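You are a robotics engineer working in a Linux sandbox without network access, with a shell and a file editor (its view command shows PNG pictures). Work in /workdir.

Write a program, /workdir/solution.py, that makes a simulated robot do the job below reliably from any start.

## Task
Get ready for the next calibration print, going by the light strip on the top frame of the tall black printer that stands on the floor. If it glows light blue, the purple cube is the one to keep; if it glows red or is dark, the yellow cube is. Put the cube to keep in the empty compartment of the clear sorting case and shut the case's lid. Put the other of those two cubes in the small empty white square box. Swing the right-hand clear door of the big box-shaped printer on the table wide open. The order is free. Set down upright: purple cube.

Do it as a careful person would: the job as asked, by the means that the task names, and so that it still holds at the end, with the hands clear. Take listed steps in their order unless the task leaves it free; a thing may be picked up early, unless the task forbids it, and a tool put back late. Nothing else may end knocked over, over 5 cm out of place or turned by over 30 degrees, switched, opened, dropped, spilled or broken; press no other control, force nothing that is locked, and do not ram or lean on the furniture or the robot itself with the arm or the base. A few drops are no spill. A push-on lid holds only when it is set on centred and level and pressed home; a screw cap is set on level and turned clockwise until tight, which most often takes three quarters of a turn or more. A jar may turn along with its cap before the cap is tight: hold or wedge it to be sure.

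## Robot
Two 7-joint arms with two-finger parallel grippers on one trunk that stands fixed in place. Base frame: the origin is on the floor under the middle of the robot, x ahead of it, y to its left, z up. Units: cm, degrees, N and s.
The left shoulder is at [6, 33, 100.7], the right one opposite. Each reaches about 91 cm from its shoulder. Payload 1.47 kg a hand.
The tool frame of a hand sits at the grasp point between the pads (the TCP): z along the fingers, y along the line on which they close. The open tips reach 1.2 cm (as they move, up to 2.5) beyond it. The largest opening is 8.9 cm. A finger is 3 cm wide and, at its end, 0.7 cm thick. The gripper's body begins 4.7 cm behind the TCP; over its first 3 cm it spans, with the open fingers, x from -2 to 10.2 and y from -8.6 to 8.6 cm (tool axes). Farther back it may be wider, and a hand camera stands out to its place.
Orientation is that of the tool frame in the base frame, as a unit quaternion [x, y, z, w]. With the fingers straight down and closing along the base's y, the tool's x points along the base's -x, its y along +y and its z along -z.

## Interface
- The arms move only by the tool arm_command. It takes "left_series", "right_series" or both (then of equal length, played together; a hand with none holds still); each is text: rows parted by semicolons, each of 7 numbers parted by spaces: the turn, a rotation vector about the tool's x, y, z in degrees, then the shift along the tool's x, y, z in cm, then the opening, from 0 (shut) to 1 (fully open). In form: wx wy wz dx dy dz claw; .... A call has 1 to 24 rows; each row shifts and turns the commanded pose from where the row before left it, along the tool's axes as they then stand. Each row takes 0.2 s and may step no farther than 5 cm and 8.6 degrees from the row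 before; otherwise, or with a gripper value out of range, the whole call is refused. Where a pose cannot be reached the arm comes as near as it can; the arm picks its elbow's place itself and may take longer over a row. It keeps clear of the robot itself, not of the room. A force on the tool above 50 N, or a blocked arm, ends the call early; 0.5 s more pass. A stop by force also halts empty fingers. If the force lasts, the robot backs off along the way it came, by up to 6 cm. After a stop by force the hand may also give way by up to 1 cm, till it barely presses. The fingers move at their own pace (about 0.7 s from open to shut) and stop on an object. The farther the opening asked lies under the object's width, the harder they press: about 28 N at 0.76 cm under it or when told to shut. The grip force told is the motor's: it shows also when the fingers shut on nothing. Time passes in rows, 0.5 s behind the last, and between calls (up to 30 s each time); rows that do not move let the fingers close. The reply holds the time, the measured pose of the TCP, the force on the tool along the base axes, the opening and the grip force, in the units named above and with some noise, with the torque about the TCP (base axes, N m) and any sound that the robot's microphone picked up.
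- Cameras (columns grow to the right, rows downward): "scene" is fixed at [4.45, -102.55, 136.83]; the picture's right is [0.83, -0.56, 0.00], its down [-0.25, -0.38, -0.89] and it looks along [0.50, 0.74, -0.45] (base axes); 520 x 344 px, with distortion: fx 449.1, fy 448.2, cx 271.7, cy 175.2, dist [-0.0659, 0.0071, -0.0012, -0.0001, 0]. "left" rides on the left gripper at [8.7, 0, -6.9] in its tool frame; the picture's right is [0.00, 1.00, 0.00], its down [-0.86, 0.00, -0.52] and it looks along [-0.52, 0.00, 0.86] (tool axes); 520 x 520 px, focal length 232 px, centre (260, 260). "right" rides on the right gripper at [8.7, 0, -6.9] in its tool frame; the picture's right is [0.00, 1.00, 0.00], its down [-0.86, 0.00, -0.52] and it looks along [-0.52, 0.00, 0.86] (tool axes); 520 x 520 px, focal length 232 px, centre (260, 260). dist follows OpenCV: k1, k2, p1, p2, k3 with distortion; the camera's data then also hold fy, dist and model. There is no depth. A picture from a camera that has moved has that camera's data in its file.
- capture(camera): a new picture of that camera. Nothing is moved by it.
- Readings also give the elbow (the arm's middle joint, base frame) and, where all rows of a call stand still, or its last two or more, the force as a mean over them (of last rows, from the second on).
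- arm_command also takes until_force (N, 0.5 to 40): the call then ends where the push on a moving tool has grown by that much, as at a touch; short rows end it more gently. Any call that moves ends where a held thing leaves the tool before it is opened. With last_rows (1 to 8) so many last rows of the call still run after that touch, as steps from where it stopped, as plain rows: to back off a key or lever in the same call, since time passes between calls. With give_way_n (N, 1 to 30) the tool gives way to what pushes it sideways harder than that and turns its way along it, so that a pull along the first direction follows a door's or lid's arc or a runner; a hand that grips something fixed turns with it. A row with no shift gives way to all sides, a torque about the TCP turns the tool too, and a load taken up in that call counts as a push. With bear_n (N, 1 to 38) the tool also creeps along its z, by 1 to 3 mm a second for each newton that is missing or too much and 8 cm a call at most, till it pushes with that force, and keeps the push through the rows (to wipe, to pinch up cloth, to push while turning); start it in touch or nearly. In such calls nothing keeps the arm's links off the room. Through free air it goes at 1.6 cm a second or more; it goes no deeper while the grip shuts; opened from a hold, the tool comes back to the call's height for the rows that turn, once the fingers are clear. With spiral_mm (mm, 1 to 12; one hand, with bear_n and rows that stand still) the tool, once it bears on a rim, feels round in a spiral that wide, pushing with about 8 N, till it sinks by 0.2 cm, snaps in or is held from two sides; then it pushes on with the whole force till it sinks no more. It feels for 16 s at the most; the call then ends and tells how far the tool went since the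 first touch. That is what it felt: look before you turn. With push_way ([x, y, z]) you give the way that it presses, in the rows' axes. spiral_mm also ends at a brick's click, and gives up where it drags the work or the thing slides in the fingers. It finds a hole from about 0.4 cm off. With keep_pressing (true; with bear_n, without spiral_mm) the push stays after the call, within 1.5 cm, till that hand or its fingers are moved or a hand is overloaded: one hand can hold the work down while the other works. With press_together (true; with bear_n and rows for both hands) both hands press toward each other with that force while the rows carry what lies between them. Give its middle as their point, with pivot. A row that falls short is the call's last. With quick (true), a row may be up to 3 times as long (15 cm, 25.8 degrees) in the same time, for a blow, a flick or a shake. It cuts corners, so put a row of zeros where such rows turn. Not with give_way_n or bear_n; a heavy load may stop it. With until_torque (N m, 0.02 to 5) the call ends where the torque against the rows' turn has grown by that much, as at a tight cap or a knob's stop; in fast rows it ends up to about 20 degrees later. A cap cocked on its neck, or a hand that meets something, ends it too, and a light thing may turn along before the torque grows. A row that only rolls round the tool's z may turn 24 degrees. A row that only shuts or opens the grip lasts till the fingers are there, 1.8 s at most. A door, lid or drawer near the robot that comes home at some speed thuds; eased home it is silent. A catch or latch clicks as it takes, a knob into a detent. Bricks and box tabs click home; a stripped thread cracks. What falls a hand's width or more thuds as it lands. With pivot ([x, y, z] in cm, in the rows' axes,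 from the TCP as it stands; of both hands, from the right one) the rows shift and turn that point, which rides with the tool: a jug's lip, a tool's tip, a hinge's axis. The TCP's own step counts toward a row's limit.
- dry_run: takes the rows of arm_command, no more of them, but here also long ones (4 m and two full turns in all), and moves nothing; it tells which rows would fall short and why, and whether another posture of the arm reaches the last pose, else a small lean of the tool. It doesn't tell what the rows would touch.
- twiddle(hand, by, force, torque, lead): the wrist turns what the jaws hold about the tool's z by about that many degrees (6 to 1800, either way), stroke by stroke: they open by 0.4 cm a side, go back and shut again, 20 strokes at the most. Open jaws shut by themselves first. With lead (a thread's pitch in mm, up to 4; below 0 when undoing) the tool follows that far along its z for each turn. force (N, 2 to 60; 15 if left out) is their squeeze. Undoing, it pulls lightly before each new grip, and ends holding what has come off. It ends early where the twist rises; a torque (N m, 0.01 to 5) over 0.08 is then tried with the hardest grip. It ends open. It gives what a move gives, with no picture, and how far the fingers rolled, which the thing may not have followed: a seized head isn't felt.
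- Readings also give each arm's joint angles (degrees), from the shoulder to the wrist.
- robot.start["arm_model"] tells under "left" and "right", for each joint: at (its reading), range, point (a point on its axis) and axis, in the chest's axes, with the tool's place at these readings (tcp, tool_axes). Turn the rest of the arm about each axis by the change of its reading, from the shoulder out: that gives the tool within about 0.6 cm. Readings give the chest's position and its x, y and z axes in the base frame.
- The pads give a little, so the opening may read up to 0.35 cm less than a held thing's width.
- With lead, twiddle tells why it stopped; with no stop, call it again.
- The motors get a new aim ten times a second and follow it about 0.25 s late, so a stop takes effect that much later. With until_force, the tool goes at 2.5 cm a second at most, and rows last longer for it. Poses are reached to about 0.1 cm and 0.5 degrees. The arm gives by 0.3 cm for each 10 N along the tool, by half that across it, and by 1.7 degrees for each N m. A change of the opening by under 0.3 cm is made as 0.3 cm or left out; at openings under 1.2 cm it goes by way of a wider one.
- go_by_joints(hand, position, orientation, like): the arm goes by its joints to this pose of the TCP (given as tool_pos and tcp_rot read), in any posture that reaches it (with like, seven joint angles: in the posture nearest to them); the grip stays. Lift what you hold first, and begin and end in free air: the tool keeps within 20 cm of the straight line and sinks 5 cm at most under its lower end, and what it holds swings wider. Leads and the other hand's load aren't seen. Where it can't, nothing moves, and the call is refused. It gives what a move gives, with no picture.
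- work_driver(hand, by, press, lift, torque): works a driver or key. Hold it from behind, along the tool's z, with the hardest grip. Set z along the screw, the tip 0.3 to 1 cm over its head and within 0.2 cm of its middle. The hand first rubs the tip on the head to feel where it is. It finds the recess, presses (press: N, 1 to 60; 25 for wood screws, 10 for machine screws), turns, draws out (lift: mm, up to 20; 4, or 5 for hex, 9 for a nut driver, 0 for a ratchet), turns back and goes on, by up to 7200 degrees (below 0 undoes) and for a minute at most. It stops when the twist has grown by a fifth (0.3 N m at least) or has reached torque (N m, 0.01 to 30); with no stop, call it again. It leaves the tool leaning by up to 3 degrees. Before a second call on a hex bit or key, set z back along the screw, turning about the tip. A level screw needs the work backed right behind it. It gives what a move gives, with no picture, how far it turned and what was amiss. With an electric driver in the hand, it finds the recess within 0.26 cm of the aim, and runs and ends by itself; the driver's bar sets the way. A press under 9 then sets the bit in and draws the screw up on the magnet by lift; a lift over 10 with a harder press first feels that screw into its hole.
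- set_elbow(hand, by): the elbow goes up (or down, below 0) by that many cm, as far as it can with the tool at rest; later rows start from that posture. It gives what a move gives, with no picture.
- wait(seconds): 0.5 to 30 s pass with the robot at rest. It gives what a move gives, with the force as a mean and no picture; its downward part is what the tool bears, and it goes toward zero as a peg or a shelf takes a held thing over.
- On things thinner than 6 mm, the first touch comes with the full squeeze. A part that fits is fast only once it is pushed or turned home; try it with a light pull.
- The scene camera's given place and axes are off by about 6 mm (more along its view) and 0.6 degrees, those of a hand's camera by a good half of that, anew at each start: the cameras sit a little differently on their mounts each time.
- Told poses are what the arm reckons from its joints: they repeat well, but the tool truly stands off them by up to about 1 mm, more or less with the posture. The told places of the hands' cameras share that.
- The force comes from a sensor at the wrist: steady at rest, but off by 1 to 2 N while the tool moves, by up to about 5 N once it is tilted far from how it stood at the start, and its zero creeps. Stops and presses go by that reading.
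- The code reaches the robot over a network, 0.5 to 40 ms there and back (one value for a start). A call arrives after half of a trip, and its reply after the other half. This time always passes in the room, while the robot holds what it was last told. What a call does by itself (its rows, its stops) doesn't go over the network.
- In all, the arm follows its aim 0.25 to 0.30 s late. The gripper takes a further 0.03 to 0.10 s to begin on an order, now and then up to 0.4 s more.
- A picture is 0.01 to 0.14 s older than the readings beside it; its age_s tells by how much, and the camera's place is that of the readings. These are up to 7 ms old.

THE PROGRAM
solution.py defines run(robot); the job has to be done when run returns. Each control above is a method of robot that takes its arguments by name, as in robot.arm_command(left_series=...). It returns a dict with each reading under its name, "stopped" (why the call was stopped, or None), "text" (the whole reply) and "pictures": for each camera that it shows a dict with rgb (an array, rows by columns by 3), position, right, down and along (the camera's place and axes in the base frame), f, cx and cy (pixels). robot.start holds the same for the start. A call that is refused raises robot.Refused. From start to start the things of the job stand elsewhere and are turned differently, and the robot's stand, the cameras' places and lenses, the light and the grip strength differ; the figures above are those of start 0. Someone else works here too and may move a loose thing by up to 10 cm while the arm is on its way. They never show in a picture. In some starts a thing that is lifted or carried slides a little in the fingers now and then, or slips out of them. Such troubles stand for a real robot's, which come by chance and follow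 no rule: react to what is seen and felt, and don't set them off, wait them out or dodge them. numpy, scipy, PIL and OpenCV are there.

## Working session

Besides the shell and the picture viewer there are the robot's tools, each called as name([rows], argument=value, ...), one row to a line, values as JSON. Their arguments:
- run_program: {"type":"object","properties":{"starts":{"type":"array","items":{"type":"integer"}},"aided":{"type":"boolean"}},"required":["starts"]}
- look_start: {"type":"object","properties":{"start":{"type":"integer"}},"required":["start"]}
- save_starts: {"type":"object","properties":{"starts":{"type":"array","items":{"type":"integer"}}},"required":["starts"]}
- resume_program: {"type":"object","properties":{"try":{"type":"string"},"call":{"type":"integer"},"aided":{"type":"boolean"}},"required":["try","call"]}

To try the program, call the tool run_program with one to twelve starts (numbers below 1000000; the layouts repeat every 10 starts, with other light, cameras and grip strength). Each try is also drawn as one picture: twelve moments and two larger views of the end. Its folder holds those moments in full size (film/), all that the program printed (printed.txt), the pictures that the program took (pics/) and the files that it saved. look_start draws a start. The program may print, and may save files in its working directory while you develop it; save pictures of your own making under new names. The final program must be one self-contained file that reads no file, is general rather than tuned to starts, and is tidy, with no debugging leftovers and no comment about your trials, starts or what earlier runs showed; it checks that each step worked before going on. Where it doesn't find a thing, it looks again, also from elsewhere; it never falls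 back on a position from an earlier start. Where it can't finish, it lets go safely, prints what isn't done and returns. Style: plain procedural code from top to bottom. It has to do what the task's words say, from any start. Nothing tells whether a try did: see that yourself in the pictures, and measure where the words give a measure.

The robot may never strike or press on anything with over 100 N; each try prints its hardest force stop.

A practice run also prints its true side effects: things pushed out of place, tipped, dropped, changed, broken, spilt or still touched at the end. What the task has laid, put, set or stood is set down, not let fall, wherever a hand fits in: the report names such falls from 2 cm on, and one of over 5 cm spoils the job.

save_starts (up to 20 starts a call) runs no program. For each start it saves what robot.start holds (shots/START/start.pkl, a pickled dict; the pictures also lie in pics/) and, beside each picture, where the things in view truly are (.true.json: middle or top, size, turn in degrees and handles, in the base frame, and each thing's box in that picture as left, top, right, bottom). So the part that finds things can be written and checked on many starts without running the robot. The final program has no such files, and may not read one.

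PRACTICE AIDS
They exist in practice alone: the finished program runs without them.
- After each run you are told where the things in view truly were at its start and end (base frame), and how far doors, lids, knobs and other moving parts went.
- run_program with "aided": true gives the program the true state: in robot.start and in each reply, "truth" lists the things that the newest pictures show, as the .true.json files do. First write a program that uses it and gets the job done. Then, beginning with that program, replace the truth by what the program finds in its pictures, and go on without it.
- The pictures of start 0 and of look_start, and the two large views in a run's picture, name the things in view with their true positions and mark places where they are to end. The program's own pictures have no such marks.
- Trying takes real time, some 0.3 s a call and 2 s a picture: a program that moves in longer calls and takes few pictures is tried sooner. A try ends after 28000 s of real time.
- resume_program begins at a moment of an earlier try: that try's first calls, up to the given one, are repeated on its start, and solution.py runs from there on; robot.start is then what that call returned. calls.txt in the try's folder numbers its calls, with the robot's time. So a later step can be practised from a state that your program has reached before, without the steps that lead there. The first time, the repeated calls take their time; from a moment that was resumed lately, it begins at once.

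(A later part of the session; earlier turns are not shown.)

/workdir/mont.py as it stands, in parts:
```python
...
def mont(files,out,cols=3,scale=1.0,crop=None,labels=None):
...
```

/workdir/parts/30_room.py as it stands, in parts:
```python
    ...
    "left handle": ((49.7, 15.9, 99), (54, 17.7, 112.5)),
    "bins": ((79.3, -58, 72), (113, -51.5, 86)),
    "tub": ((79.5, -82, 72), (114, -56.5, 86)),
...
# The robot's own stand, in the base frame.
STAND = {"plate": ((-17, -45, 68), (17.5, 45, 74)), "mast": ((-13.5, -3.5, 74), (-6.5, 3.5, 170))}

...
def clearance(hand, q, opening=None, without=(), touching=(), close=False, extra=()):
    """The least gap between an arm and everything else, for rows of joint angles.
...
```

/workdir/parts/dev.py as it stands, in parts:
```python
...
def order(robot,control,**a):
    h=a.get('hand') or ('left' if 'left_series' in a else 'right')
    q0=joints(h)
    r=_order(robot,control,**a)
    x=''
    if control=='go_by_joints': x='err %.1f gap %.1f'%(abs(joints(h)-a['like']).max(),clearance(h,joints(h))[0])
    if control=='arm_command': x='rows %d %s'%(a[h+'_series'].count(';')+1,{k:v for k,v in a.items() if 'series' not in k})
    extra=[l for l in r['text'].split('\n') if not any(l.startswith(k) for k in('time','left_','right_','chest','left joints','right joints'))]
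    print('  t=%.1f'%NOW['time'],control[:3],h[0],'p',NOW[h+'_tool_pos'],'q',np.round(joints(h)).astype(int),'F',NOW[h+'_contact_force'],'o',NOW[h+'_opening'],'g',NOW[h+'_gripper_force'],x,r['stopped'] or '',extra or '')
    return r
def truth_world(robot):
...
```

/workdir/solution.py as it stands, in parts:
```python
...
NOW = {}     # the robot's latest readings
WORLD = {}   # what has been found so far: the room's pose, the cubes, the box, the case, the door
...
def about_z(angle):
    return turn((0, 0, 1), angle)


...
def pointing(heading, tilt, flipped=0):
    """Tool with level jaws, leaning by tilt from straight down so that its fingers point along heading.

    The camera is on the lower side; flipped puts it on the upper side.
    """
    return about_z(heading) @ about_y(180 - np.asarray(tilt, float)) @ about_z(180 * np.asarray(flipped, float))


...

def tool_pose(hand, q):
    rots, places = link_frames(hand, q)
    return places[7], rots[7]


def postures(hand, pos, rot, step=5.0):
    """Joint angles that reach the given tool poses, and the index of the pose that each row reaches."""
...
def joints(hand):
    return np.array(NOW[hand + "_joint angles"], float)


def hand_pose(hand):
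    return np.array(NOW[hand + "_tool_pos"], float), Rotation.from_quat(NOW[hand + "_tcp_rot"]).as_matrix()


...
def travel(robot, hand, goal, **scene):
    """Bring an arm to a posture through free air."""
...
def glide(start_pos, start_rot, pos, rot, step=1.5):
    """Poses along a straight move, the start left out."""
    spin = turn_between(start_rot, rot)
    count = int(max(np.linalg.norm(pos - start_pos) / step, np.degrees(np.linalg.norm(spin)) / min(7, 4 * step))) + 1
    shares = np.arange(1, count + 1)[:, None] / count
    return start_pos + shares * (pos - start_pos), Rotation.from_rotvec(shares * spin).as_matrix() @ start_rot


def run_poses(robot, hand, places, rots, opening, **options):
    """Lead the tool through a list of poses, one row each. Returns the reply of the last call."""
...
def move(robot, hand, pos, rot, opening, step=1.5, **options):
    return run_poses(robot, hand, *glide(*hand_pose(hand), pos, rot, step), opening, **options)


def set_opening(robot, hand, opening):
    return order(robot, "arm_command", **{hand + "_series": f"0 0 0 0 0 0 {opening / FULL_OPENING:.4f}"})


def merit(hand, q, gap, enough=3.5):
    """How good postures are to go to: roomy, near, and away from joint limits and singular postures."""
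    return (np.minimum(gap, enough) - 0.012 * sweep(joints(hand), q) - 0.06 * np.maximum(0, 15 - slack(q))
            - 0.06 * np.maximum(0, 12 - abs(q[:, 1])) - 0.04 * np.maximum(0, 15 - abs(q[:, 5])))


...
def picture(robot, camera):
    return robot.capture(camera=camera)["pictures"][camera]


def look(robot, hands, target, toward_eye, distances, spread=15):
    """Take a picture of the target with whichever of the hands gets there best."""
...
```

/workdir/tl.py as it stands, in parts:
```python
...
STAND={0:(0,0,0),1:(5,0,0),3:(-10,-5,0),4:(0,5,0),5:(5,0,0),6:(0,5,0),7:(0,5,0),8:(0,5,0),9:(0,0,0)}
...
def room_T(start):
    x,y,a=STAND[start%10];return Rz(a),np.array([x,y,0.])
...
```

```bash
cd /workdir && cat tl.py mont.py && cat shots/0/pics/*scene.true.json | head -150
```

```text
import pickle,json,numpy as np,cv2,glob,os
from scipy.spatial.transform import Rotation as Rot
from mont import mont
# room frame := base frame of layout 0 ; base = Rz(yaw) room + t
def Rz(d):
    a=np.radians(d);c,s=np.cos(a),np.sin(a);return np.array([[c,-s,0],[s,c,0],[0,0,1.]])
STAND={0:(0,0,0),1:(5,0,0),3:(-10,-5,0),4:(0,5,0),5:(5,0,0),6:(0,5,0),7:(0,5,0),8:(0,5,0),9:(0,0,0)}
_t=-Rz(45)@np.array([-15,-30,0]);STAND[2]=(_t[0],_t[1],45)
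def room_T(start):
    x,y,a=STAND[start%10];return Rz(a),np.array([x,y,0.])
def to_room(pic,start):
    R,t=room_T(start);p=dict(pic)
    p['position']=R.T@(np.array(pic['position'])-t)
    for k in('right','down','along'):p[k]=R.T@np.array(pic[k])
    return p
def st(i): return pickle.load(open(f'/workdir/shots/{i}/start.pkl','rb'))
def sp(i,c): return to_room(st(i)['pictures'][c],i)
def loadpic(path,start=None):
    p=json.load(open(path[:-4]+'.json'))
    for k in('position','right','down','along'):p[k]=np.array(p[k],float)
    p['rgb']=cv2.imread(path)[:,:,::-1].copy()
    return p if start is None else to_room(p,start)
def proj(p,P):
    P=np.atleast_2d(np.asarray(P,float))-p['position']
    z=P@p['along'];x=P@p['right']/z;y=P@p['down']/z
    if 'dist' in p:
        k1,k2,p1,p2,k3=p['dist'];r=x*x+y*y;g=1+k1*r+k2*r*r+k3*r**3
        x,y=x*g+2*p1*x*y+p2*(r+2*x*x),y*g+p1*(r+2*y*y)+2*p2*x*y
    uv=np.stack([p['cx']+p['f']*x,p['cy']+p.get('fy',p['f'])*y],1)
    uv[z<0.5]=np.nan
    return uv
def ray(p,u,v):
    x=(u-p['cx'])/p['f'];y=(v-p['cy'])/p.get('fy',p['f'])
    if 'dist' in p:
        x,y=cv2.undistortPoints(np.array([[[x,y]]],float),np.eye(3),np.array(p['dist']))[0,0]
    d=p['along']+x*p['right']+y*p['down'];return d/np.linalg.norm(d)
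def onz(p,u,v,z):
    d=ray(p,u,v);return p['position']+d*(z-p['position'][2])/d[2]
def onx(p,u,v,x):
    d=ray(p,u,v);return p['position']+d*(x-p['position'][0])/d[0]
def ony(p,u,v,y):
    d=ray(p,u,v);return p['position']+d*(y-p['position'][1])/d[1]
def tri(obs):
    A=np.zeros((3,3));b=np.zeros(3)
    for p,u,v in obs:
        d=ray(p,u,v);M=np.eye(3)-np.outer(d,d);A+=M;b+=M@p['position']
    X=np.linalg.solve(A,b)
    return X.round(2),[round(float(np.linalg.norm(proj(p,X)[0]-(u,v))),1) for p,u,v in obs]
def zoom(p,box=None,s=3,grid=20,lines=(),pts=()):
    im=p['rgb'][:,:,::-1]
    if box is None: box=(0,0,im.shape[1],im.shape[0])
    x0,y0,x1,y1=box
    im=cv2.resize(np.ascontiguousarray(im[y0:y1,x0:x1]),None,fx=s,fy=s,interpolation=cv2.INTER_CUBIC)
    if grid:
        for x in range(-(-x0//grid)*grid,x1,grid):
            X=int((x-x0)*s);cv2.line(im,(X,0),(X,8),(0,255,255),1);cv2.putText(im,str(x),(X-10,20),0,0.36,(0,255,255),1)
            for y in range(-(-y0//grid)*grid,y1,grid): cv2.circle(im,(X,int((y-y0)*s)),1,(0,255,255),-1)
        for y in range(-(-y0//grid)*grid,y1,grid):
            Y=int((y-y0)*s);cv2.line(im,(0,Y),(8,Y),(0,255,255),1);cv2.putText(im,str(y),(10,Y+4),0,0.36,(0,255,255),1)
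    for L in lines:
        a,b=np.array(L[0],float),np.array(L[1],float);col=L[2] if len(L)>2 else (0,0,255)
        uv=(proj(p,a+np.linspace(0,1,25)[:,None]*(b-a))-(x0,y0))*s
        for q,r in zip(uv,uv[1:]):
            if np.all(np.abs([q,r])<5000): cv2.line(im,tuple(np.int32(q*16)),tuple(np.int32(r*16)),col,1,cv2.LINE_AA,4)
    for P in pts:
        q=(proj(p,P)[0]-(x0,y0))*s
        if np.all(np.abs(q)<5000): cv2.drawMarker(im,tuple(np.int32(q)),(255,0,255),cv2.MARKER_CROSS,10,1)
    return im
def boxlines(c,h,yaw=0,col=(0,0,255)):
    R=Rz(yaw);V=[np.array(c)+R@(np.array(h)*s) for s in [(a,b,d) for a in(-1,1) for b in(-1,1) for d in(-1,1)]]
    return [(V[i],V[j],col) for i in range(8) for j in range(i+1,8) if bin(i^j).count('1')==1]
def gam(p,g=0.6):
    q=dict(p);q['rgb']=(255*(p['rgb']/255.)**g).astype(np.uint8);return q
def rect(p,o,e1,e2,r1,r2,s=14,grid=5):
    a=np.arange(r1[0],r1[1],1/s);b=np.arange(r2[1],r2[0],-1/s)
    A,B=np.meshgrid(a,b);P=np.array(o)+A[...,None]*np.array(e1)+B[...,None]*np.array(e2)
    uv=np.nan_to_num(proj(p,P.reshape(-1,3)),nan=-9).reshape(*A.shape,2).astype(np.float32)-0.5
    im=cv2.remap(np.ascontiguousarray(p['rgb'][:,:,::-1]),uv[...,0],uv[...,1],cv2.INTER_CUBIC)
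    if grid:
        for x in np.arange(np.ceil(r1[0]/grid)*grid,r1[1],grid):
            X=int((x-r1[0])*s);cv2.putText(im,'%g'%x,(X-8,12),0,0.42,(0,255,255),1)
            for y in np.arange(np.ceil(r2[0]/grid)*grid,r2[1],grid): cv2.drawMarker(im,(X,int((r2[1]-y)*s)),(0,0,255),cv2.MARKER_CROSS,5,1)
        for y in np.arange(np.ceil(r2[0]/grid)*grid,r2[1],grid): cv2.putText(im,'%g'%y,(2,int((r2[1]-y)*s)+4),0,0.42,(0,255,255),1)
    return im
import sys,cv2,numpy as np
def mont(files,out,cols=3,scale=1.0,crop=None,labels=None):
    ims=[]
    for k,f in enumerate(files):
        im=cv2.imread(f) if isinstance(f,str) else f
        if crop: im=im[crop[1]:crop[3],crop[0]:crop[2]]
        im=cv2.resize(im,None,fx=scale,fy=scale,interpolation=cv2.INTER_CUBIC if scale>1 else cv2.INTER_AREA)
        if labels: cv2.putText(im,str(labels[k]),(4,16),0,0.55,(0,255,255),2)
        ims.append(im)
    h=max(i.shape[0] for i in ims);w=max(i.shape[1] for i in ims)
    rows=(len(ims)+cols-1)//cols
    M=np.zeros((rows*h,cols*w,3),np.uint8)
    for k,i in enumerate(ims):
        M[k//cols*h:k//cols*h+i.shape[0],k%cols*w:k%cols*w+i.shape[1]]=i
    cv2.imwrite(out,M)
{"time_s": 0.0, "things": [{"name": "test cube", "centre": [63.4, -29.2, 73.1], "size": [2.0, 2.0, 2.1], "yaw": -94.0, "tilt": 0, "foot_top_z": [72.0, 74.1], "box": [294, 223, 306, 236]}, {"name": "sorting case compartment", "top": [67.5, -50.8, 72.3], "size": [4.0, 11.0], "yaw": -114.0}, {"name": "sorting case lid", "centre": [75.4, -51.6, 81.0], "handles": [[76.4, -52.0, 87.5]], "moves": "turns", "axis": [0.41, 0.91, 0.0], "pivot": [74.3, -51.1, 74.4], "now": 100.0, "shut_open": [0.0, 170.0], "box": [380, 187, 439, 284]}, {"name": "test cube", "centre": [67.0, -32.4, 73.0], "size": [2.0, 2.0, 2.0], "yaw": -3.0, "tilt": 0, "foot_top_z":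 [72.0, 74.0], "box": [313, 225, 325, 238]}, {"name": "mould box", "centre": [86.3, -32.1, 73.8], "size": [8.4, 8.4, 3.5], "yaw": -116.0, "tilt": 0, "foot_top_z": [72.0, 75.5], "box": [357, 192, 394, 220]}, {"name": "cube printer right door", "centre": [54.1, -1.0, 103.7], "handles": [[50.6, 10.0, 105.8]], "moves": "turns", "axis": [0.0, 0.0, 1.0], "pivot": [53.5, -16.9, 72.0], "now": 0.0, "shut_open": [0.0, 120.0], "box": [173, -11, 243, 209]}, {"name": "cube printer left door", "centre": [54.1, 27.7, 103.7], "handles": [[50.6, 16.8, 105.8]], "moves": "turns", "axis": [0.0, 0.0, -1.0], "pivot": [53.5, 43.7, 72.0], "now": 0.0, "shut_open": [0.0, 120.0], "box": [141, -10, 193, 166]}, {"name": "delta printer plug", "centre": [49.0, -66.6, 115.9], "size": [3.6, 6.0, 2.0], "yaw": -150.0, "tilt": 93, "foot_top_z": [112.9, 119.0], "box": [388, 101, 408, 147]}]}
```

```bash
cd /workdir && python -c "
from tl import *
mont(['start0/pics/000_scene.png'],'v/a.png',1,2.4)
mont(['runs/004_start0/pics/%s'%f for f in sorted(os.listdir('runs/004_start0/pics')) if f.endswith('png')][3:],'v/b.png',4,0.8)
for i in range(10):
    R,t=room_T(i)
    T=json.load(open(glob.glob(f'shots/{i}/pics/*scene.true.json')[0]))['things']
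    s=''
    for x in T:
        if x['name'] in('test cube','mould box'):
            c=R.T@(np.array(x['centre'])-t); s+=' %s base(%.1f,%.1f) room(%.1f,%.1f) yaw %.0f |'%('box' if 'box' in x['name'] else 'P' if x['size'][2]>2.05 else 'Y',*x['centre'][:2],*c[:2],x['yaw']-STAND[i][2])
    print(i,s)
"; ls runs/004_start0/pics | head -40; tail -30 runs/004_start0/printed.txt | cut -c1-250
```

```text
0  P base(63.4,-29.2) room(63.4,-29.2) yaw -94 | Y base(67.0,-32.4) room(67.0,-32.4) yaw -3 | box base(86.3,-32.1) room(86.3,-32.1) yaw -116 |
1  P base(76.2,-31.6) room(71.2,-31.6) yaw -34 | Y base(67.7,-25.4) room(62.7,-25.4) yaw 6 | box base(87.8,-25.6) room(82.8,-25.6) yaw 157 |
2  P base(58.6,52.7) room(63.7,-34.2) yaw -38 | Y base(53.6,62.7) room(67.2,-23.6) yaw -213 | box base(69.1,72.3) room(85.0,-27.7) yaw 121 |
3  P base(68.0,-37.9) room(78.0,-32.9) yaw 52 | Y base(68.9,-31.7) room(78.9,-26.7) yaw -29 | box base(77.2,-37.2) room(87.2,-32.2) yaw 20 |
4  P base(63.3,-27.1) room(63.3,-32.1) yaw -122 | Y base(68.2,-19.7) room(68.2,-24.7) yaw -150 | box base(85.9,-23.0) room(85.9,-28.0) yaw 87 |
5  P base(79.2,-22.2) room(74.2,-22.2) yaw -26 | Y base(84.6,-23.8) room(79.6,-23.8) yaw 124 | box base(91.9,-34.5) room(86.9,-34.5) yaw -98 |
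6  P base(61.3,-27.2) room(61.3,-32.2) yaw -112 | Y base(80.1,-27.2) room(80.1,-32.2) yaw -18 | box base(84.1,-19.9) room(84.1,-24.9) yaw 95 |
7  P base(71.5,-27.0) room(71.5,-32.0) yaw -154 | Y base(66.4,-25.5) room(66.4,-30.5) yaw -76 | box base(86.9,-25.8) room(86.9,-30.8) yaw 27 |
8  P base(69.2,-26.9) room(69.2,-31.9) yaw 76 | Y base(64.4,-26.2) room(64.4,-31.2) yaw 58 | box base(87.7,-22.7) room(87.7,-27.7) yaw 115 |
9  P base(61.2,-32.1) room(61.2,-32.1) yaw 33 | Y base(68.9,-24.2) room(68.9,-24.2) yaw -33 | box base(83.8,-30.1) room(83.8,-30.1) yaw 177 |
000_left.json
000_left.png
000_right.json
000_right.png
000_scene.json
000_scene.png
008_right.json
008_right.png
013_right.json
013_right.png
024_right.json
024_right.png
027_right.json
027_right.png
030_right.json
030_right.png
035_right.json
035_right.png
040_right.json
040_right.png
046_right.json
046_right.png
052_left.json
052_left.png
056_left.json
056_left.png
064_left.json
064_left.png
071_left.json
071_left.png
cubes 2.943859012
  t=39.6 go_ r p [61.84, -42.77, 81.87] q [ 116  -38 -120  120  -84   41 -122] F [0.2, -0.6, 0.2] o 8.89 g 0.1 err 2.5 gap 5.7  
  t=40.9 go_ r p [61.23, -39.34, 79.11] q [ 115  -47 -119  115  -54   40 -114] F [0.0, -0.5, 0.1] o 8.89 g 0.0 err 2.8 gap 4.5  
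  t=42.3 go_ r p [62.62, -35.64, 79.33] q [ 114  -56 -119  110  -22   39 -107] F [-0.6, -0.1, -0.5] o 8.89 g 0.1 err 2.3 gap 4.3  
box 3.35473949
  t=44.0 go_ r p [72.4, -30.96, 82.92] q [ 126  -57 -122  105    2   16  -93] F [-0.7, 0.4, -1.0] o 8.89 g 0.1 err 3.9 gap 4.9  
  t=45.3 go_ r p [77.66, -31.41, 82.62] q [ 139  -57 -128  102   30   -7  -84] F [-0.9, 0.1, -0.3] o 8.89 g 0.0 err 3.0 gap 3.2  
  t=46.2 go_ r p [77.97, -32.17, 81.98] q [ 143  -56 -130  101   35  -13  -78] F [-0.4, -0.3, 0.2] o 8.89 g 0.0 err 5.6 gap 3.0  
  t=47.3 go_ r p [76.93, -33.44, 80.04] q [ 149  -57 -132   98   55  -24  -78] F [-0.4, -0.8, -0.5] o 8.89 g 0.1 err 0.7 gap 3.7  
handle 3.88227265
  t=48.6 go_ l p [36.63, -0.13, 115.79] q [  50  -10    5  100  -14   83 -131] F [0.2, -0.2, 0.0] o 8.89 g 0.0 err 2.9 gap 6.6  
  t=49.7 go_ l p [39.91, 3.95, 115.51] q [  43  -20    9  115  -26   70 -139] F [0.2, -0.2, -0.2] o 8.89 g 0.1 err 0.2 gap 6.8  
  t=50.7 go_ l p [41.13, 7.02, 114.89] q [  39  -30   11  130  -40   56 -146] F [-0.1, -0.1, 0.0] o 8.89 g 0.0 err 0.4 gap 6.9  
  t=51.8 go_ l p [40.4, 8.83, 112.49] q [  35  -39   14  145  -54   43 -153] F [0.6, 0.0, 0.0] o 8.89 g 0.1 err 0.6 gap 6.9  
handle2 4.169359731
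  t=53.3 go_ l p [44.99, 8.64, 118.34] q [  35  -38   -1  143  -80   20 -153] F [0.3, -0.1, -0.1] o 8.89 g 0.0 err 0.9 gap 5.8  
  t=54.5 go_ l p [45.23, 10.8, 117.94] q [  37  -38  -17  142 -108   -2 -152] F [0.0, -0.5, 0.1] o 8.89 g 0.2 err 0.6 gap 5.0  
  t=55.8 go_ l p [41.88, 16.61, 111.25] q [  38  -37  -33  141 -133  -24 -152] F [-0.1, -0.5, 0.0] o 8.89 g 0.1 err 1.3 gap 4.5  
front 4.412655894
  t=57.5 go_ l p [39.64, 17.7, 116.58] q [  34  -41  -30  136 -136  -32 -113] F [0.4, -0.1, -0.1] o 8.89 g 0.0 err 0.6 gap 6.7  
  t=59.0 go_ l p [36.64, 19.22, 121.22] q [  30  -45  -27  133 -137  -40  -75] F [0.4, 0.1, -0.5] o 8.89 g 0.1 err 1.3 gap 7.9  
  t=60.7 go_ l p [32.94, 20.95, 125.12] q [  26  -50  -25  128 -139  -48  -37] F [0.4, -0.4, 0.0] o 8.89 g 0.1 err 2.5 gap 9.2  
  t=62.2 go_ l p [28.69, 22.76, 128.03] q [  22  -54  -23  124 -142  -56    3] F [0.4, -0.3, -0.4] o 8.89 g 0.1 err 2.4 gap 8.2  
  t=63.7 go_ l p [23.99, 24.58, 130.23] q [  20  -58  -20  119 -146  -63   43] F [0.3, -0.2, 0.0] o 8.89 g 0.1 err 1.1 gap 6.7  
mast 4.635808168
  t=65.4 go_ l p [19.54, 22.96, 132.66] q [  25  -61  -21  118 -141  -67    3] F [0.2, -0.2, -0.3] o 8.89 g 0.1 err 2.3 gap 7.8  
  t=66.9 go_ l p [14.81, 22.64, 134.82] q [  34  -64  -22  116 -139  -69  -34] F [0.7, 0.2, -0.3] o 8.89 g 0.1 err 1.5 gap 8.7  
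  t=68.4 go_ l p [10.11, 23.64, 136.62] q [  42  -68  -22  114 -137  -71  -70] F [0.8, -0.5, -0.4] o 8.89 g 0.0 err 1.1 gap 8.1  
  t=69.9 go_ l p [5.82, 25.83, 138.03] q [  51  -72  -22  113 -135  -73 -108] F [0.5, -0.7, -0.2] o 8.89 g 0.1 err 0.5 gap 6.7  
  t=71.3 go_ l p [2.2, 29.18, 139.06] q [  59  -75  -22  111 -133  -76 -144] F [0.4, -0.5, -0.4] o 8.89 g 0.1 err 0.4 gap 6.6  
```

View /workdir/v/a.png

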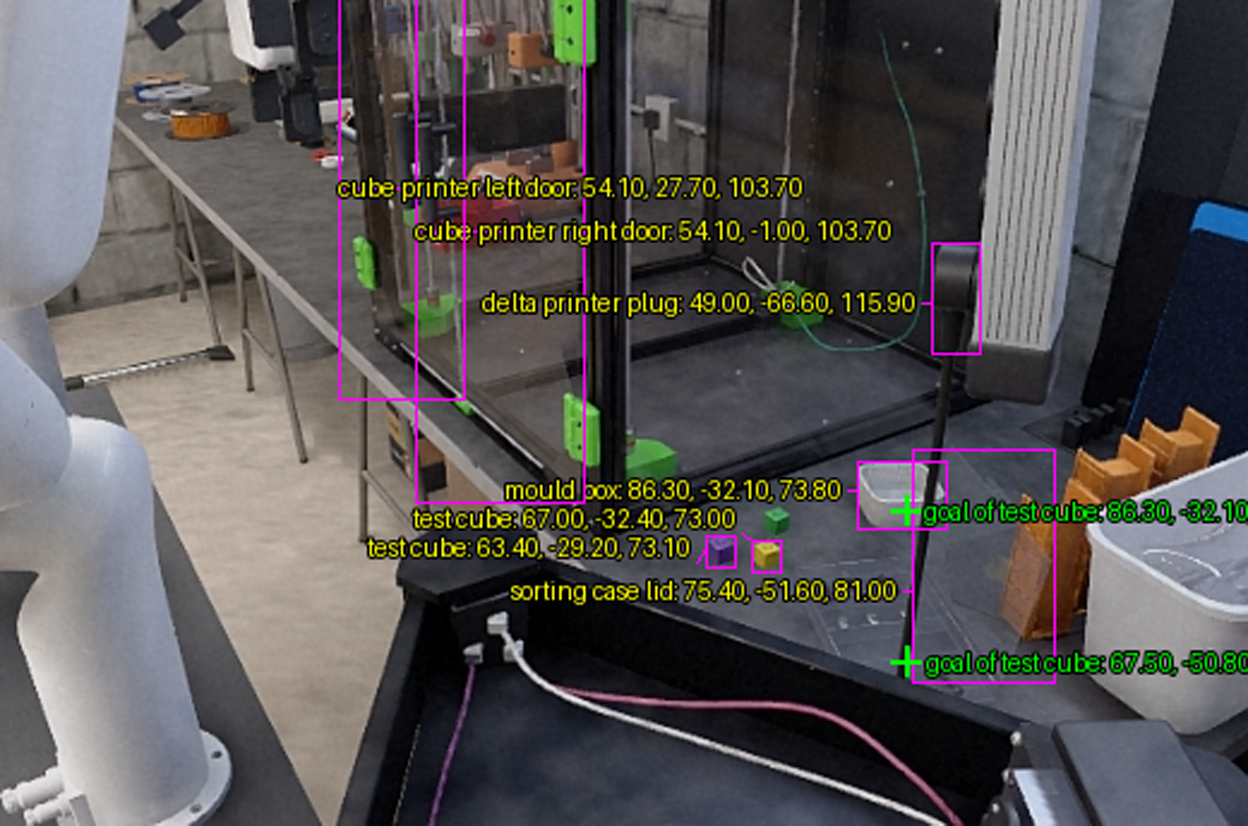

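View /workdir/v/b.png

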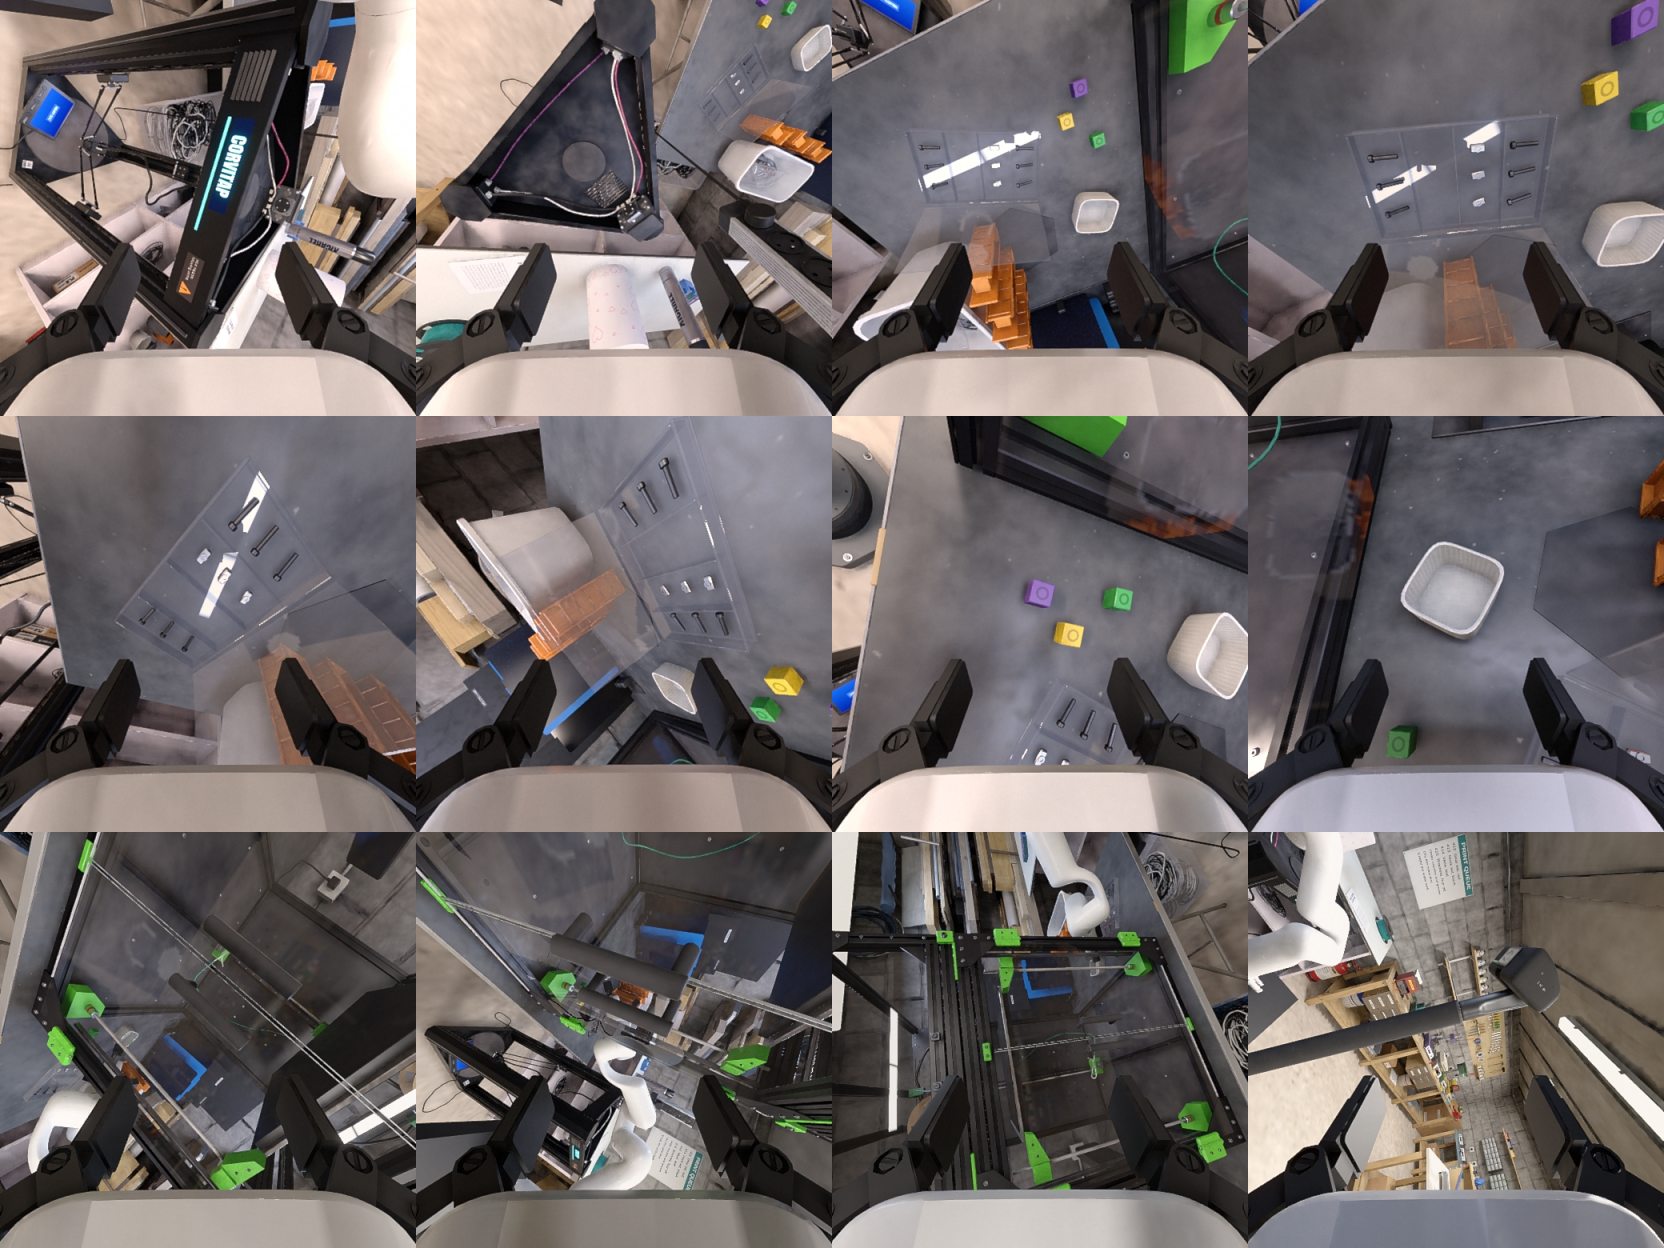

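```bash
cd /workdir && cat > x3.py <<'EOF'
def reach(robot,hand,pos,rot,**scene):
    q,_=postures(hand,pos,rot,3)
    gap=clearance(hand,q,**scene)
    k=merit(hand,q,gap).argmax()
    print('reach gap',gap[k])
    travel(robot,hand,q[k],**scene)
def run(robot):
    NOW.update(robot.start);truth_world(robot);print(WORLD)
    P=np.array([28,-8,108.]);R=pointing(0,0)@about_z(90)
    print(R)
    reach(robot,'right',P,R)
    look(robot,['left'],P+[0,0,3],-R[:,0],(24,27),6)
    for o in (8.9,5.5,4.2,3.0,2.0,0):
        set_opening(robot,'right',o);picture(robot,'left');r=robot.capture(camera='right')
    set_opening(robot,'right',4.2)
    run_poses(robot,'right',*glide(P,R,P,pointing(0,0)),4.2)
    picture(robot,'left')
    set_opening(robot,'right',8.9)
    P=np.array([57,-38,80.]);R=pointing(0,0,1)
    reach(robot,'right',P,R)
    r=robot.capture(camera='right')
    for t in r.get('truth',[]): print(t)
    for o in (4.2,2.0,0):
        set_opening(robot,'right',o)
        move(robot,'right',np.array([57,-38,75.2]),R,o)
        move(robot,'right',np.array([57,-38,73.6]),R,o,step=0.1,until_force=2)
        order(robot,'wait',hand='right',seconds=0.5) if False else None
        move(robot,'right',np.array([57,-38,77]),R,o)
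    move(robot,'right',P,R,8.9)
EOF
python - <<'EOF'
import re
s=open('/workdir/parts/30_room.py').read()
s=s.replace('"bins": ((79.3, -58, 72), (113, -51.5, 86))','"posts": ((79.3, -58.5, 72), (113, -51.8, 91))')
s=s.replace('''STAND = {"plate": ((-17, -45, 68), (17.5, 45, 74)), "mast": ((-13.5, -3.5, 74), (-6.5, 3.5, 170))}''','''STAND = {"plate": ((-17, -46, 68), (17, 46, 74)), "mast": ((-13.5, -3.5, 74), (-6.5, 3.5, 165)),
         "head": ((-15, -8, 147), (4, 8, 166))}''')
open('/workdir/parts/30_room.py','w').write(s)
EOF
cat parts/[1-4]0*.py parts/dev.py x3.py > solution.py
```

```text
(no output)
```

run_program(starts=[0], aided=true)

```text
start 0: the program crashed; ended at 2 s after 2 calls; force stops 0; side effects: none; picture: runs/005_start0/film.png
truly, at the start (base frame, cm): test cube middle [63.4, -29.2, 73.1], turned -94.0 degrees; sorting case compartment top [67.5, -50.8, 72.3], turned -114.0 degrees; sorting case lid middle [75.4, -51.6, 81.0], turned to 100.0 degrees (shut 0.0, open 170.0); test cube middle [67.0, -32.4, 73.0], turned -3.0 degrees; mould box middle [86.3, -32.1, 73.8], turned -116.0 degrees; cube printer right door middle [54.1, -1.0, 103.7], turned to 0.0 degrees (shut 0.0, open 120.0); cube printer left door middle [54.1, 27.7, 103.7], turned to 0.0 degrees (shut 0.0, open 120.0); delta printer plug middle [49.0, -66.6, 115.9], turned -150.0 degrees
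truly, at the end (base frame, cm): test cube middle [63.4, -29.2, 73.1], turned -94.0 degrees; sorting case compartment top [67.5, -50.8, 72.3], turned -114.0 degrees; sorting case lid middle [75.4, -51.6, 81.0], turned to 100.0 degrees (shut 0.0, open 170.0); test cube middle [67.0, -32.4, 73.0], turned -3.0 degrees; mould box middle [86.3, -32.1, 73.8], turned -116.0 degrees; cube printer right door middle [54.1, -1.0, 103.7], turned to 0.0 degrees (shut 0.0, open 120.0); cube printer left door middle [54.1, 27.7, 103.7], turned to 0.0 degrees (shut 0.0, open 120.0)
truly, parts that move: sorting case lid turns from 0 (shut) to 170 (open) degrees: 100 at the start, 100 to 100 on the way, 100 at the end; cube printer right door turns from 0 (shut) to 120 (open) degrees: 0 at the start, 0 to 0 on the way, 0 at the end; cube printer left door turns from 0 (shut) to 120 (open) degrees: 0 at the start, 0 to 0 on the way, 0 at the end
{'room': (np.float64(0.0), np.float64(0.0), 0), 'door': 0.0, 'lid': 100.0, 'hinge': array([ 53.5, -16.9,   0. ]), 'purple': (63.4, -29.2, -94.0), 'yellow': (67.0, -32.4, -3.0), 'box': (86.3, -32.1, -116.0), 'case': (74.3, -51.1, 156)}
[[-0.  1.  0.]
 [ 1.  0.  0.]
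 [-0.  0. -1.]]
reach gap -5.074920654296875
  t=1.6 go_ r p [28.16, -21.01, 122.4] q [  66  -37  -18  103  -12  112 -107] F [-0.2, -0.6, 0.3] o 8.89 g 0.0 err 1.6 gap 0.9  
Traceback (most recent call last):
  File "solution.py", line 362, in order
    reply = getattr(robot, control)(**arguments)
Refused: it found no way there; nothing moved

During handling of the above exception, another exception occurred:

Traceback (most recent call last):
  File "solution.py", line 585, in run
    reach(robot,'right',P,R)
    ~~~~~^^^^^^^^^^^^^^^^^^^
  File "solution.py", line 580, in reach
    travel(robot,hand,q[k],**scene)
    ~~~~~~^^^^^^^^^^^^^^^^^^^^^^^^^
  File "solution.py", line 453, in travel
    reply = order(robot, "go_by_joints", hand=hand, position=pos[0].tolist(),
  File "solution.py", line 555, in order
    r=_order(robot,control,**a)
  File "solution.py", line 364, in order
    raise Trouble(f"{control} was refused: {why}")
<run_path>.Trouble: go_by_joints was refused: it found no way there; nothing moved
```

```bash
cd /workdir && sed -i 's/P=np.array(\[28,-8,108.\])/P=np.array([30,-30,112.])/; s/    print(.reach gap.,gap\[k\])/    print("reach gap",gap[k]); assert gap[k]>1.5/' x3.py && cat parts/[1-4]0*.py parts/dev.py x3.py > solution.py
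```

```text
(no output)
```

run_program(starts=[0], aided=true)

```text
start 0: the program crashed; ended at 3 s after 2 calls; force stops 0; side effects: none; picture: runs/006_start0/film.png
truly, at the start (base frame, cm): test cube middle [63.4, -29.2, 73.1], turned -94.0 degrees; sorting case compartment top [67.5, -50.8, 72.3], turned -114.0 degrees; sorting case lid middle [75.4, -51.6, 81.0], turned to 100.0 degrees (shut 0.0, open 170.0); test cube middle [67.0, -32.4, 73.0], turned -3.0 degrees; mould box middle [86.3, -32.1, 73.8], turned -116.0 degrees; cube printer right door middle [54.1, -1.0, 103.7], turned to 0.0 degrees (shut 0.0, open 120.0); cube printer left door middle [54.1, 27.7, 103.7], turned to 0.0 degrees (shut 0.0, open 120.0); delta printer plug middle [49.0, -66.6, 115.9], turned -150.0 degrees
truly, at the end (base frame, cm): test cube middle [63.4, -29.2, 73.1], turned -94.0 degrees; sorting case compartment top [67.5, -50.8, 72.3], turned -114.0 degrees; sorting case lid middle [75.4, -51.6, 81.0], turned to 100.0 degrees (shut 0.0, open 170.0); test cube middle [67.0, -32.4, 73.0], turned -3.0 degrees; mould box middle [86.3, -32.1, 73.8], turned -116.0 degrees; cube printer right door middle [54.1, -1.0, 103.7], turned to 0.0 degrees (shut 0.0, open 120.0); cube printer left door middle [54.1, 27.7, 103.7], turned to 0.0 degrees (shut 0.0, open 120.0); delta printer plug middle [49.0, -66.6, 115.9], turned -150.0 degrees
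truly, parts that move: sorting case lid turns from 0 (shut) to 170 (open) degrees: 100 at the start, 100 to 100 on the way, 100 at the end; cube printer right door turns from 0 (shut) to 120 (open) degrees: 0 at the start, 0 to 0 on the way, 0 at the end; cube printer left door turns from 0 (shut) to 120 (open) degrees: 0 at the start, 0 to 0 on the way, 0 at the end
{'room': (np.float64(0.0), np.float64(0.0), 0), 'door': 0.0, 'lid': 100.0, 'hinge': array([ 53.5, -16.9,   0. ]), 'purple': (63.4, -29.2, -94.0), 'yellow': (67.0, -32.4, -3.0), 'box': (86.3, -32.1, -116.0), 'case': (74.3, -51.1, 156)}
[[-0.  1.  0.]
 [ 1.  0.  0.]
 [-0.  0. -1.]]
reach gap 5.304037094116211
  t=1.7 go_ r p [29.03, -29.58, 119.72] q [ 61 -47 -23 111 -18 113 -96] F [-0.3, -0.6, 0.5] o 8.89 g 0.0 err 0.7 gap 7.0  
  t=3.2 go_ r p [29.97, -29.99, 111.95] q [ 56 -52 -25 127 -20 102 -54] F [-0.2, -0.4, 0.0] o 8.89 g 0.1 err 2.5 gap 5.3  
Traceback (most recent call last):
  File "solution.py", line 586, in run
    look(robot,['left'],P+[0,0,3],-R[:,0],(24,27),6)
    ~~~~^^^^^^^^^^^^^^^^^^^^^^^^^^^^^^^^^^^^^^^^^^^^
  File "solution.py", line 546, in look
    raise Trouble("no camera can be brought to where it is needed")
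<run_path>.Trouble: no camera can be brought to where it is needed
```

```bash
cd /workdir && cat > fake.py <<'EOF'
"""kinematic stand-in for the robot, for trying planners offline"""
import pickle,json,glob,numpy as np
from scipy.spatial.transform import Rotation
def load(src):
    G={'__name__':'sol'};exec(compile(src,'sol','exec'),G);return G
class Fake:
    class Refused(Exception):pass
    def __init__(s,G,i):
        s.G=G;s.start=pickle.load(open(f'/workdir/shots/{i}/start.pkl','rb'))
        T=[]
        for f in glob.glob(f'/workdir/shots/{i}/pics/*scene.true.json'):T+=json.load(open(f))['things']
        s.start['truth']=T;s.S=dict(s.start);s.S['text']='';G['NOW'].update(s.start)
    def put(s,h,q):
        p,R=s.G['tool_pose'](h,q)
        s.S.update({h+'_joint angles':list(q),h+'_tool_pos':list(map(float,p[0].round(2))),h+'_tcp_rot':Rotation.from_matrix(R[0]).as_quat().tolist(),'stopped':None,'time':s.S['time']+1})
        return dict(s.S)
    def go_by_joints(s,hand,position,orientation,like): return s.put(hand,np.array(like))
    def arm_command(s,**a):
        h='left' if 'left_series' in a else 'right';q=np.array(s.S[h+'_joint angles'])
        p,R=s.G['tool_pose'](h,q);p,R=p[0],R[0]
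        for row in a[h+'_series'].split(';'):
            v=np.array(row.split(),float);p=p+R@v[3:6];R=R@Rotation.from_rotvec(v[:3],degrees=True).as_matrix()
            q,m=s.G['follow'](h,q,p[None],R[None]);q=q[0]
        s.S[h+'_opening']=v[6]*8.9
        return s.put(h,q)
    def capture(s,camera): return {'pictures':{camera:s.start['pictures'][camera]}}
    def wait(s,**a): return dict(s.S)
if __name__=='__main__':
    import sys
    for i in sys.argv[1:]:
        G=load(open('/workdir/solution.py').read());G['run'](Fake(G,int(i)))
EOF
sed -i 's/R=pointing(0,0)@about_z(90)/R=pointing(0,0)@about_z(-90)/; s/P=np.array(\[30,-30,112.\])/P=np.array([30,-25,112.])/' x3.py && cat parts/[1-4]0*.py parts/dev.py x3.py > solution.py && python fake.py 0 | tail -8 | cut -c1-200
```

```text
  t=33.0 arm r p [57.0, -38.0, 75.2] q [-18  28  13 119 -11  34   2] F [0.0, 0.0, 0.0] o 1.9998300000000002 g 0.0 rows 2 {}  ['']
  t=34.0 arm r p [57.0, -38.0, 73.6] q [-18  31  12 118 -12  32   3] F [0.0, 0.0, 0.0] o 1.9998300000000002 g 0.0 rows 17 {'until_force': 2}  ['']
  t=35.0 arm r p [57.0, -38.0, 77.0] q [-19  26  14 119 -10  36   1] F [0.0, 0.0, 0.0] o 1.9998300000000002 g 0.0 rows 3 {}  ['']
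  t=36.0 arm r p [57.0, -38.0, 77.0] q [-19  26  14 119 -10  36   1] F [0.0, 0.0, 0.0] o 0.0 g 0.0 rows 1 {}  ['']
  t=37.0 arm r p [57.0, -38.0, 75.2] q [-19  28  13 119 -11  34   2] F [0.0, 0.0, 0.0] o 0.0 g 0.0 rows 2 {}  ['']
  t=38.0 arm r p [57.0, -38.0, 73.6] q [-18  31  12 118 -12  32   3] F [0.0, 0.0, 0.0] o 0.0 g 0.0 rows 17 {'until_force': 2}  ['']
  t=39.0 arm r p [57.0, -38.0, 77.0] q [-19  26  14 119 -10  36   2] F [0.0, 0.0, 0.0] o 0.0 g 0.0 rows 3 {}  ['']
  t=40.0 arm r p [57.0, -38.0, 80.0] q [-20  22  15 118  -9  40   0] F [0.0, 0.0, 0.0] o 8.9 g 0.0 rows 3 {}  ['']
```

run_program(starts=[0], aided=true)

```text
start 0: the program ran to its end; ended at 59 s after 55 calls; force stops 0; side effects: none; picture: runs/007_start0/film.png
truly, at the start (base frame, cm): test cube middle [63.4, -29.2, 73.1], turned -94.0 degrees; sorting case compartment top [67.5, -50.8, 72.3], turned -114.0 degrees; sorting case lid middle [75.4, -51.6, 81.0], turned to 100.0 degrees (shut 0.0, open 170.0); test cube middle [67.0, -32.4, 73.0], turned -3.0 degrees; mould box middle [86.3, -32.1, 73.8], turned -116.0 degrees; cube printer right door middle [54.1, -1.0, 103.7], turned to 0.0 degrees (shut 0.0, open 120.0); cube printer left door middle [54.1, 27.7, 103.7], turned to 0.0 degrees (shut 0.0, open 120.0); delta printer plug middle [49.0, -66.6, 115.9], turned -150.0 degrees
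truly, at the end (base frame, cm): test cube middle [63.4, -29.2, 73.1], turned -94.0 degrees; sorting case compartment top [67.5, -50.8, 72.3], turned -114.0 degrees; sorting case lid middle [75.4, -51.6, 81.0], turned to 100.0 degrees (shut 0.0, open 170.0); test cube middle [67.0, -32.4, 73.0], turned -3.0 degrees; mould box middle [86.3, -32.1, 73.8], turned -116.0 degrees; cube printer right door middle [54.1, -1.0, 103.7], turned to 0.0 degrees (shut 0.0, open 120.0); cap bolt middle [68.3, -40.2, 72.7], turned -114.0 degrees; slot nut middle [66.3, -44.8, 72.5], turned -114.0 degrees; slot nut middle [69.1, -46.0, 72.5], turned -106.0 degrees; sorting case middle [68.5, -48.5, 73.1], turned -114.0 degrees; cap bolt middle [62.2, -53.9, 72.7], turned -114.0 degrees; cap bolt middle [74.3, -42.9, 72.7], turned -98.0 degrees; cap bolt middle [65.0, -55.2, 72.7], turned -106.0 degrees; cap bolt middle [68.2, -56.6, 72.7], turned -98.0 degrees; printed post middle [82.0, -55.0, 79.5], turned -106.0 degrees; hexagon tile middle [88.0, -50.0, 72.1], turned -90.0 degrees
truly, parts that move: sorting case lid turns from 0 (shut) to 170 (open) degrees: 100 at the start, 100 to 100 on the way, 100 at the end; cube printer right door turns from 0 (shut) to 120 (open) degrees: 0 at the start, 0 to 0 on the way, 0 at the end; cube printer left door turns from 0 (shut) to 120 (open) degrees: 0 at the start, 0 to 0 on the way, 0 at the end
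 [-20  22  15 118  -9  40   0] F [0.0, -0.4, 0.1] o 4.22 g 0.1 rows 1 {}  
  t=43.2 arm r p [57.0, -37.96, 75.21] q [-18  28  13 119 -11  34   2] F [0.0, -0.2, 0.0] o 4.22 g 0.0 rows 4 {}  
  t=46.0 arm r p [56.99, -37.99, 74.37] q [-18  30  13 119 -11  33   2] F [0.0, -0.1, 0.1] o 4.22 g 0.1 rows 17 {'until_force': 2} stopped in row 12 (right hand): the force on the tool changed by as much as was asked; the commanded pose now lies on the row's line, as far along as the tool got ["stopped in row 12 (right hand): the force on the tool changed by as much as was asked; the commanded pose now lies on the row's line, as far along as the tool got"]
  t=47.0 arm r p [56.99, -38.03, 76.99] q [-19  26  14 119 -10  36   1] F [0.1, -0.4, 0.0] o 4.22 g 0.0 rows 2 {}  
  t=48.1 arm r p [57.0, -38.05, 77.0] q [-19  26  14 119 -10  36   1] F [0.4, -0.1, 0.1] o 2.01 g 0.0 rows 1 {}  
  t=49.1 arm r p [57.04, -37.97, 75.23] q [-18  28  13 119 -11  34   2] F [0.0, -0.2, 0.2] o 2.01 g 0.0 rows 2 {}  
  t=51.4 arm r p [57.04, -37.94, 74.5] q [-18  29  12 118 -11  33   2] F [0.0, -0.1, 0.4] o 2.01 g 0.0 rows 17 {'until_force': 2} stopped in row 9 (right hand): the force on the tool changed by as much as was asked; the commanded pose now lies on the row's line, as far along as the tool got ["stopped in row 9 (right hand): the force on the tool changed by as much as was asked; the commanded pose now lies on the row's line, as far along as the tool got"]
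  t=52.3 arm r p [56.91, -37.99, 77.01] q [-18  26  13 119 -10  36   1] F [0.0, -0.5, -0.2] o 2.01 g 0.1 rows 2 {}  
  t=53.3 arm r p [56.95, -38.0, 77.02] q [-18  26  13 119 -10  36   1] F [-0.1, -0.5, -0.2] o 0.0 g 22.0 rows 1 {}  
  t=54.2 arm r p [57.05, -38.0, 75.19] q [-18  28  12 119 -11  34   2] F [-0.2, -0.6, 0.2] o 0.0 g 21.3 rows 2 {}  
  t=56.6 arm r p [57.06, -38.0, 74.42] q [-18  30  12 118 -11  33   2] F [0.0, -0.2, 1.0] o 0.0 g 21.5 rows 16 {'until_force': 2} stopped in row 10 (right hand): the force on the tool changed by as much as was asked; the commanded pose now lies on the row's line, as far along as the tool got ["stopped in row 10 (right hand): the force on the tool changed by as much as was asked; the commanded pose now lies on the row's line, as far along as the tool got"]
  t=57.6 arm r p [56.94, -38.01, 77.03] q [-18  26  13 119 -10  36   1] F [-0.3, -0.5, -0.3] o 0.0 g 21.9 rows 2 {}  
  t=58.5 arm r p [56.99, -37.99, 80.0] q [-19  22  14 118  -8  40   0] F [-0.1, -0.5, -0.4] o 8.89 g 0.0 rows 2 {}
```

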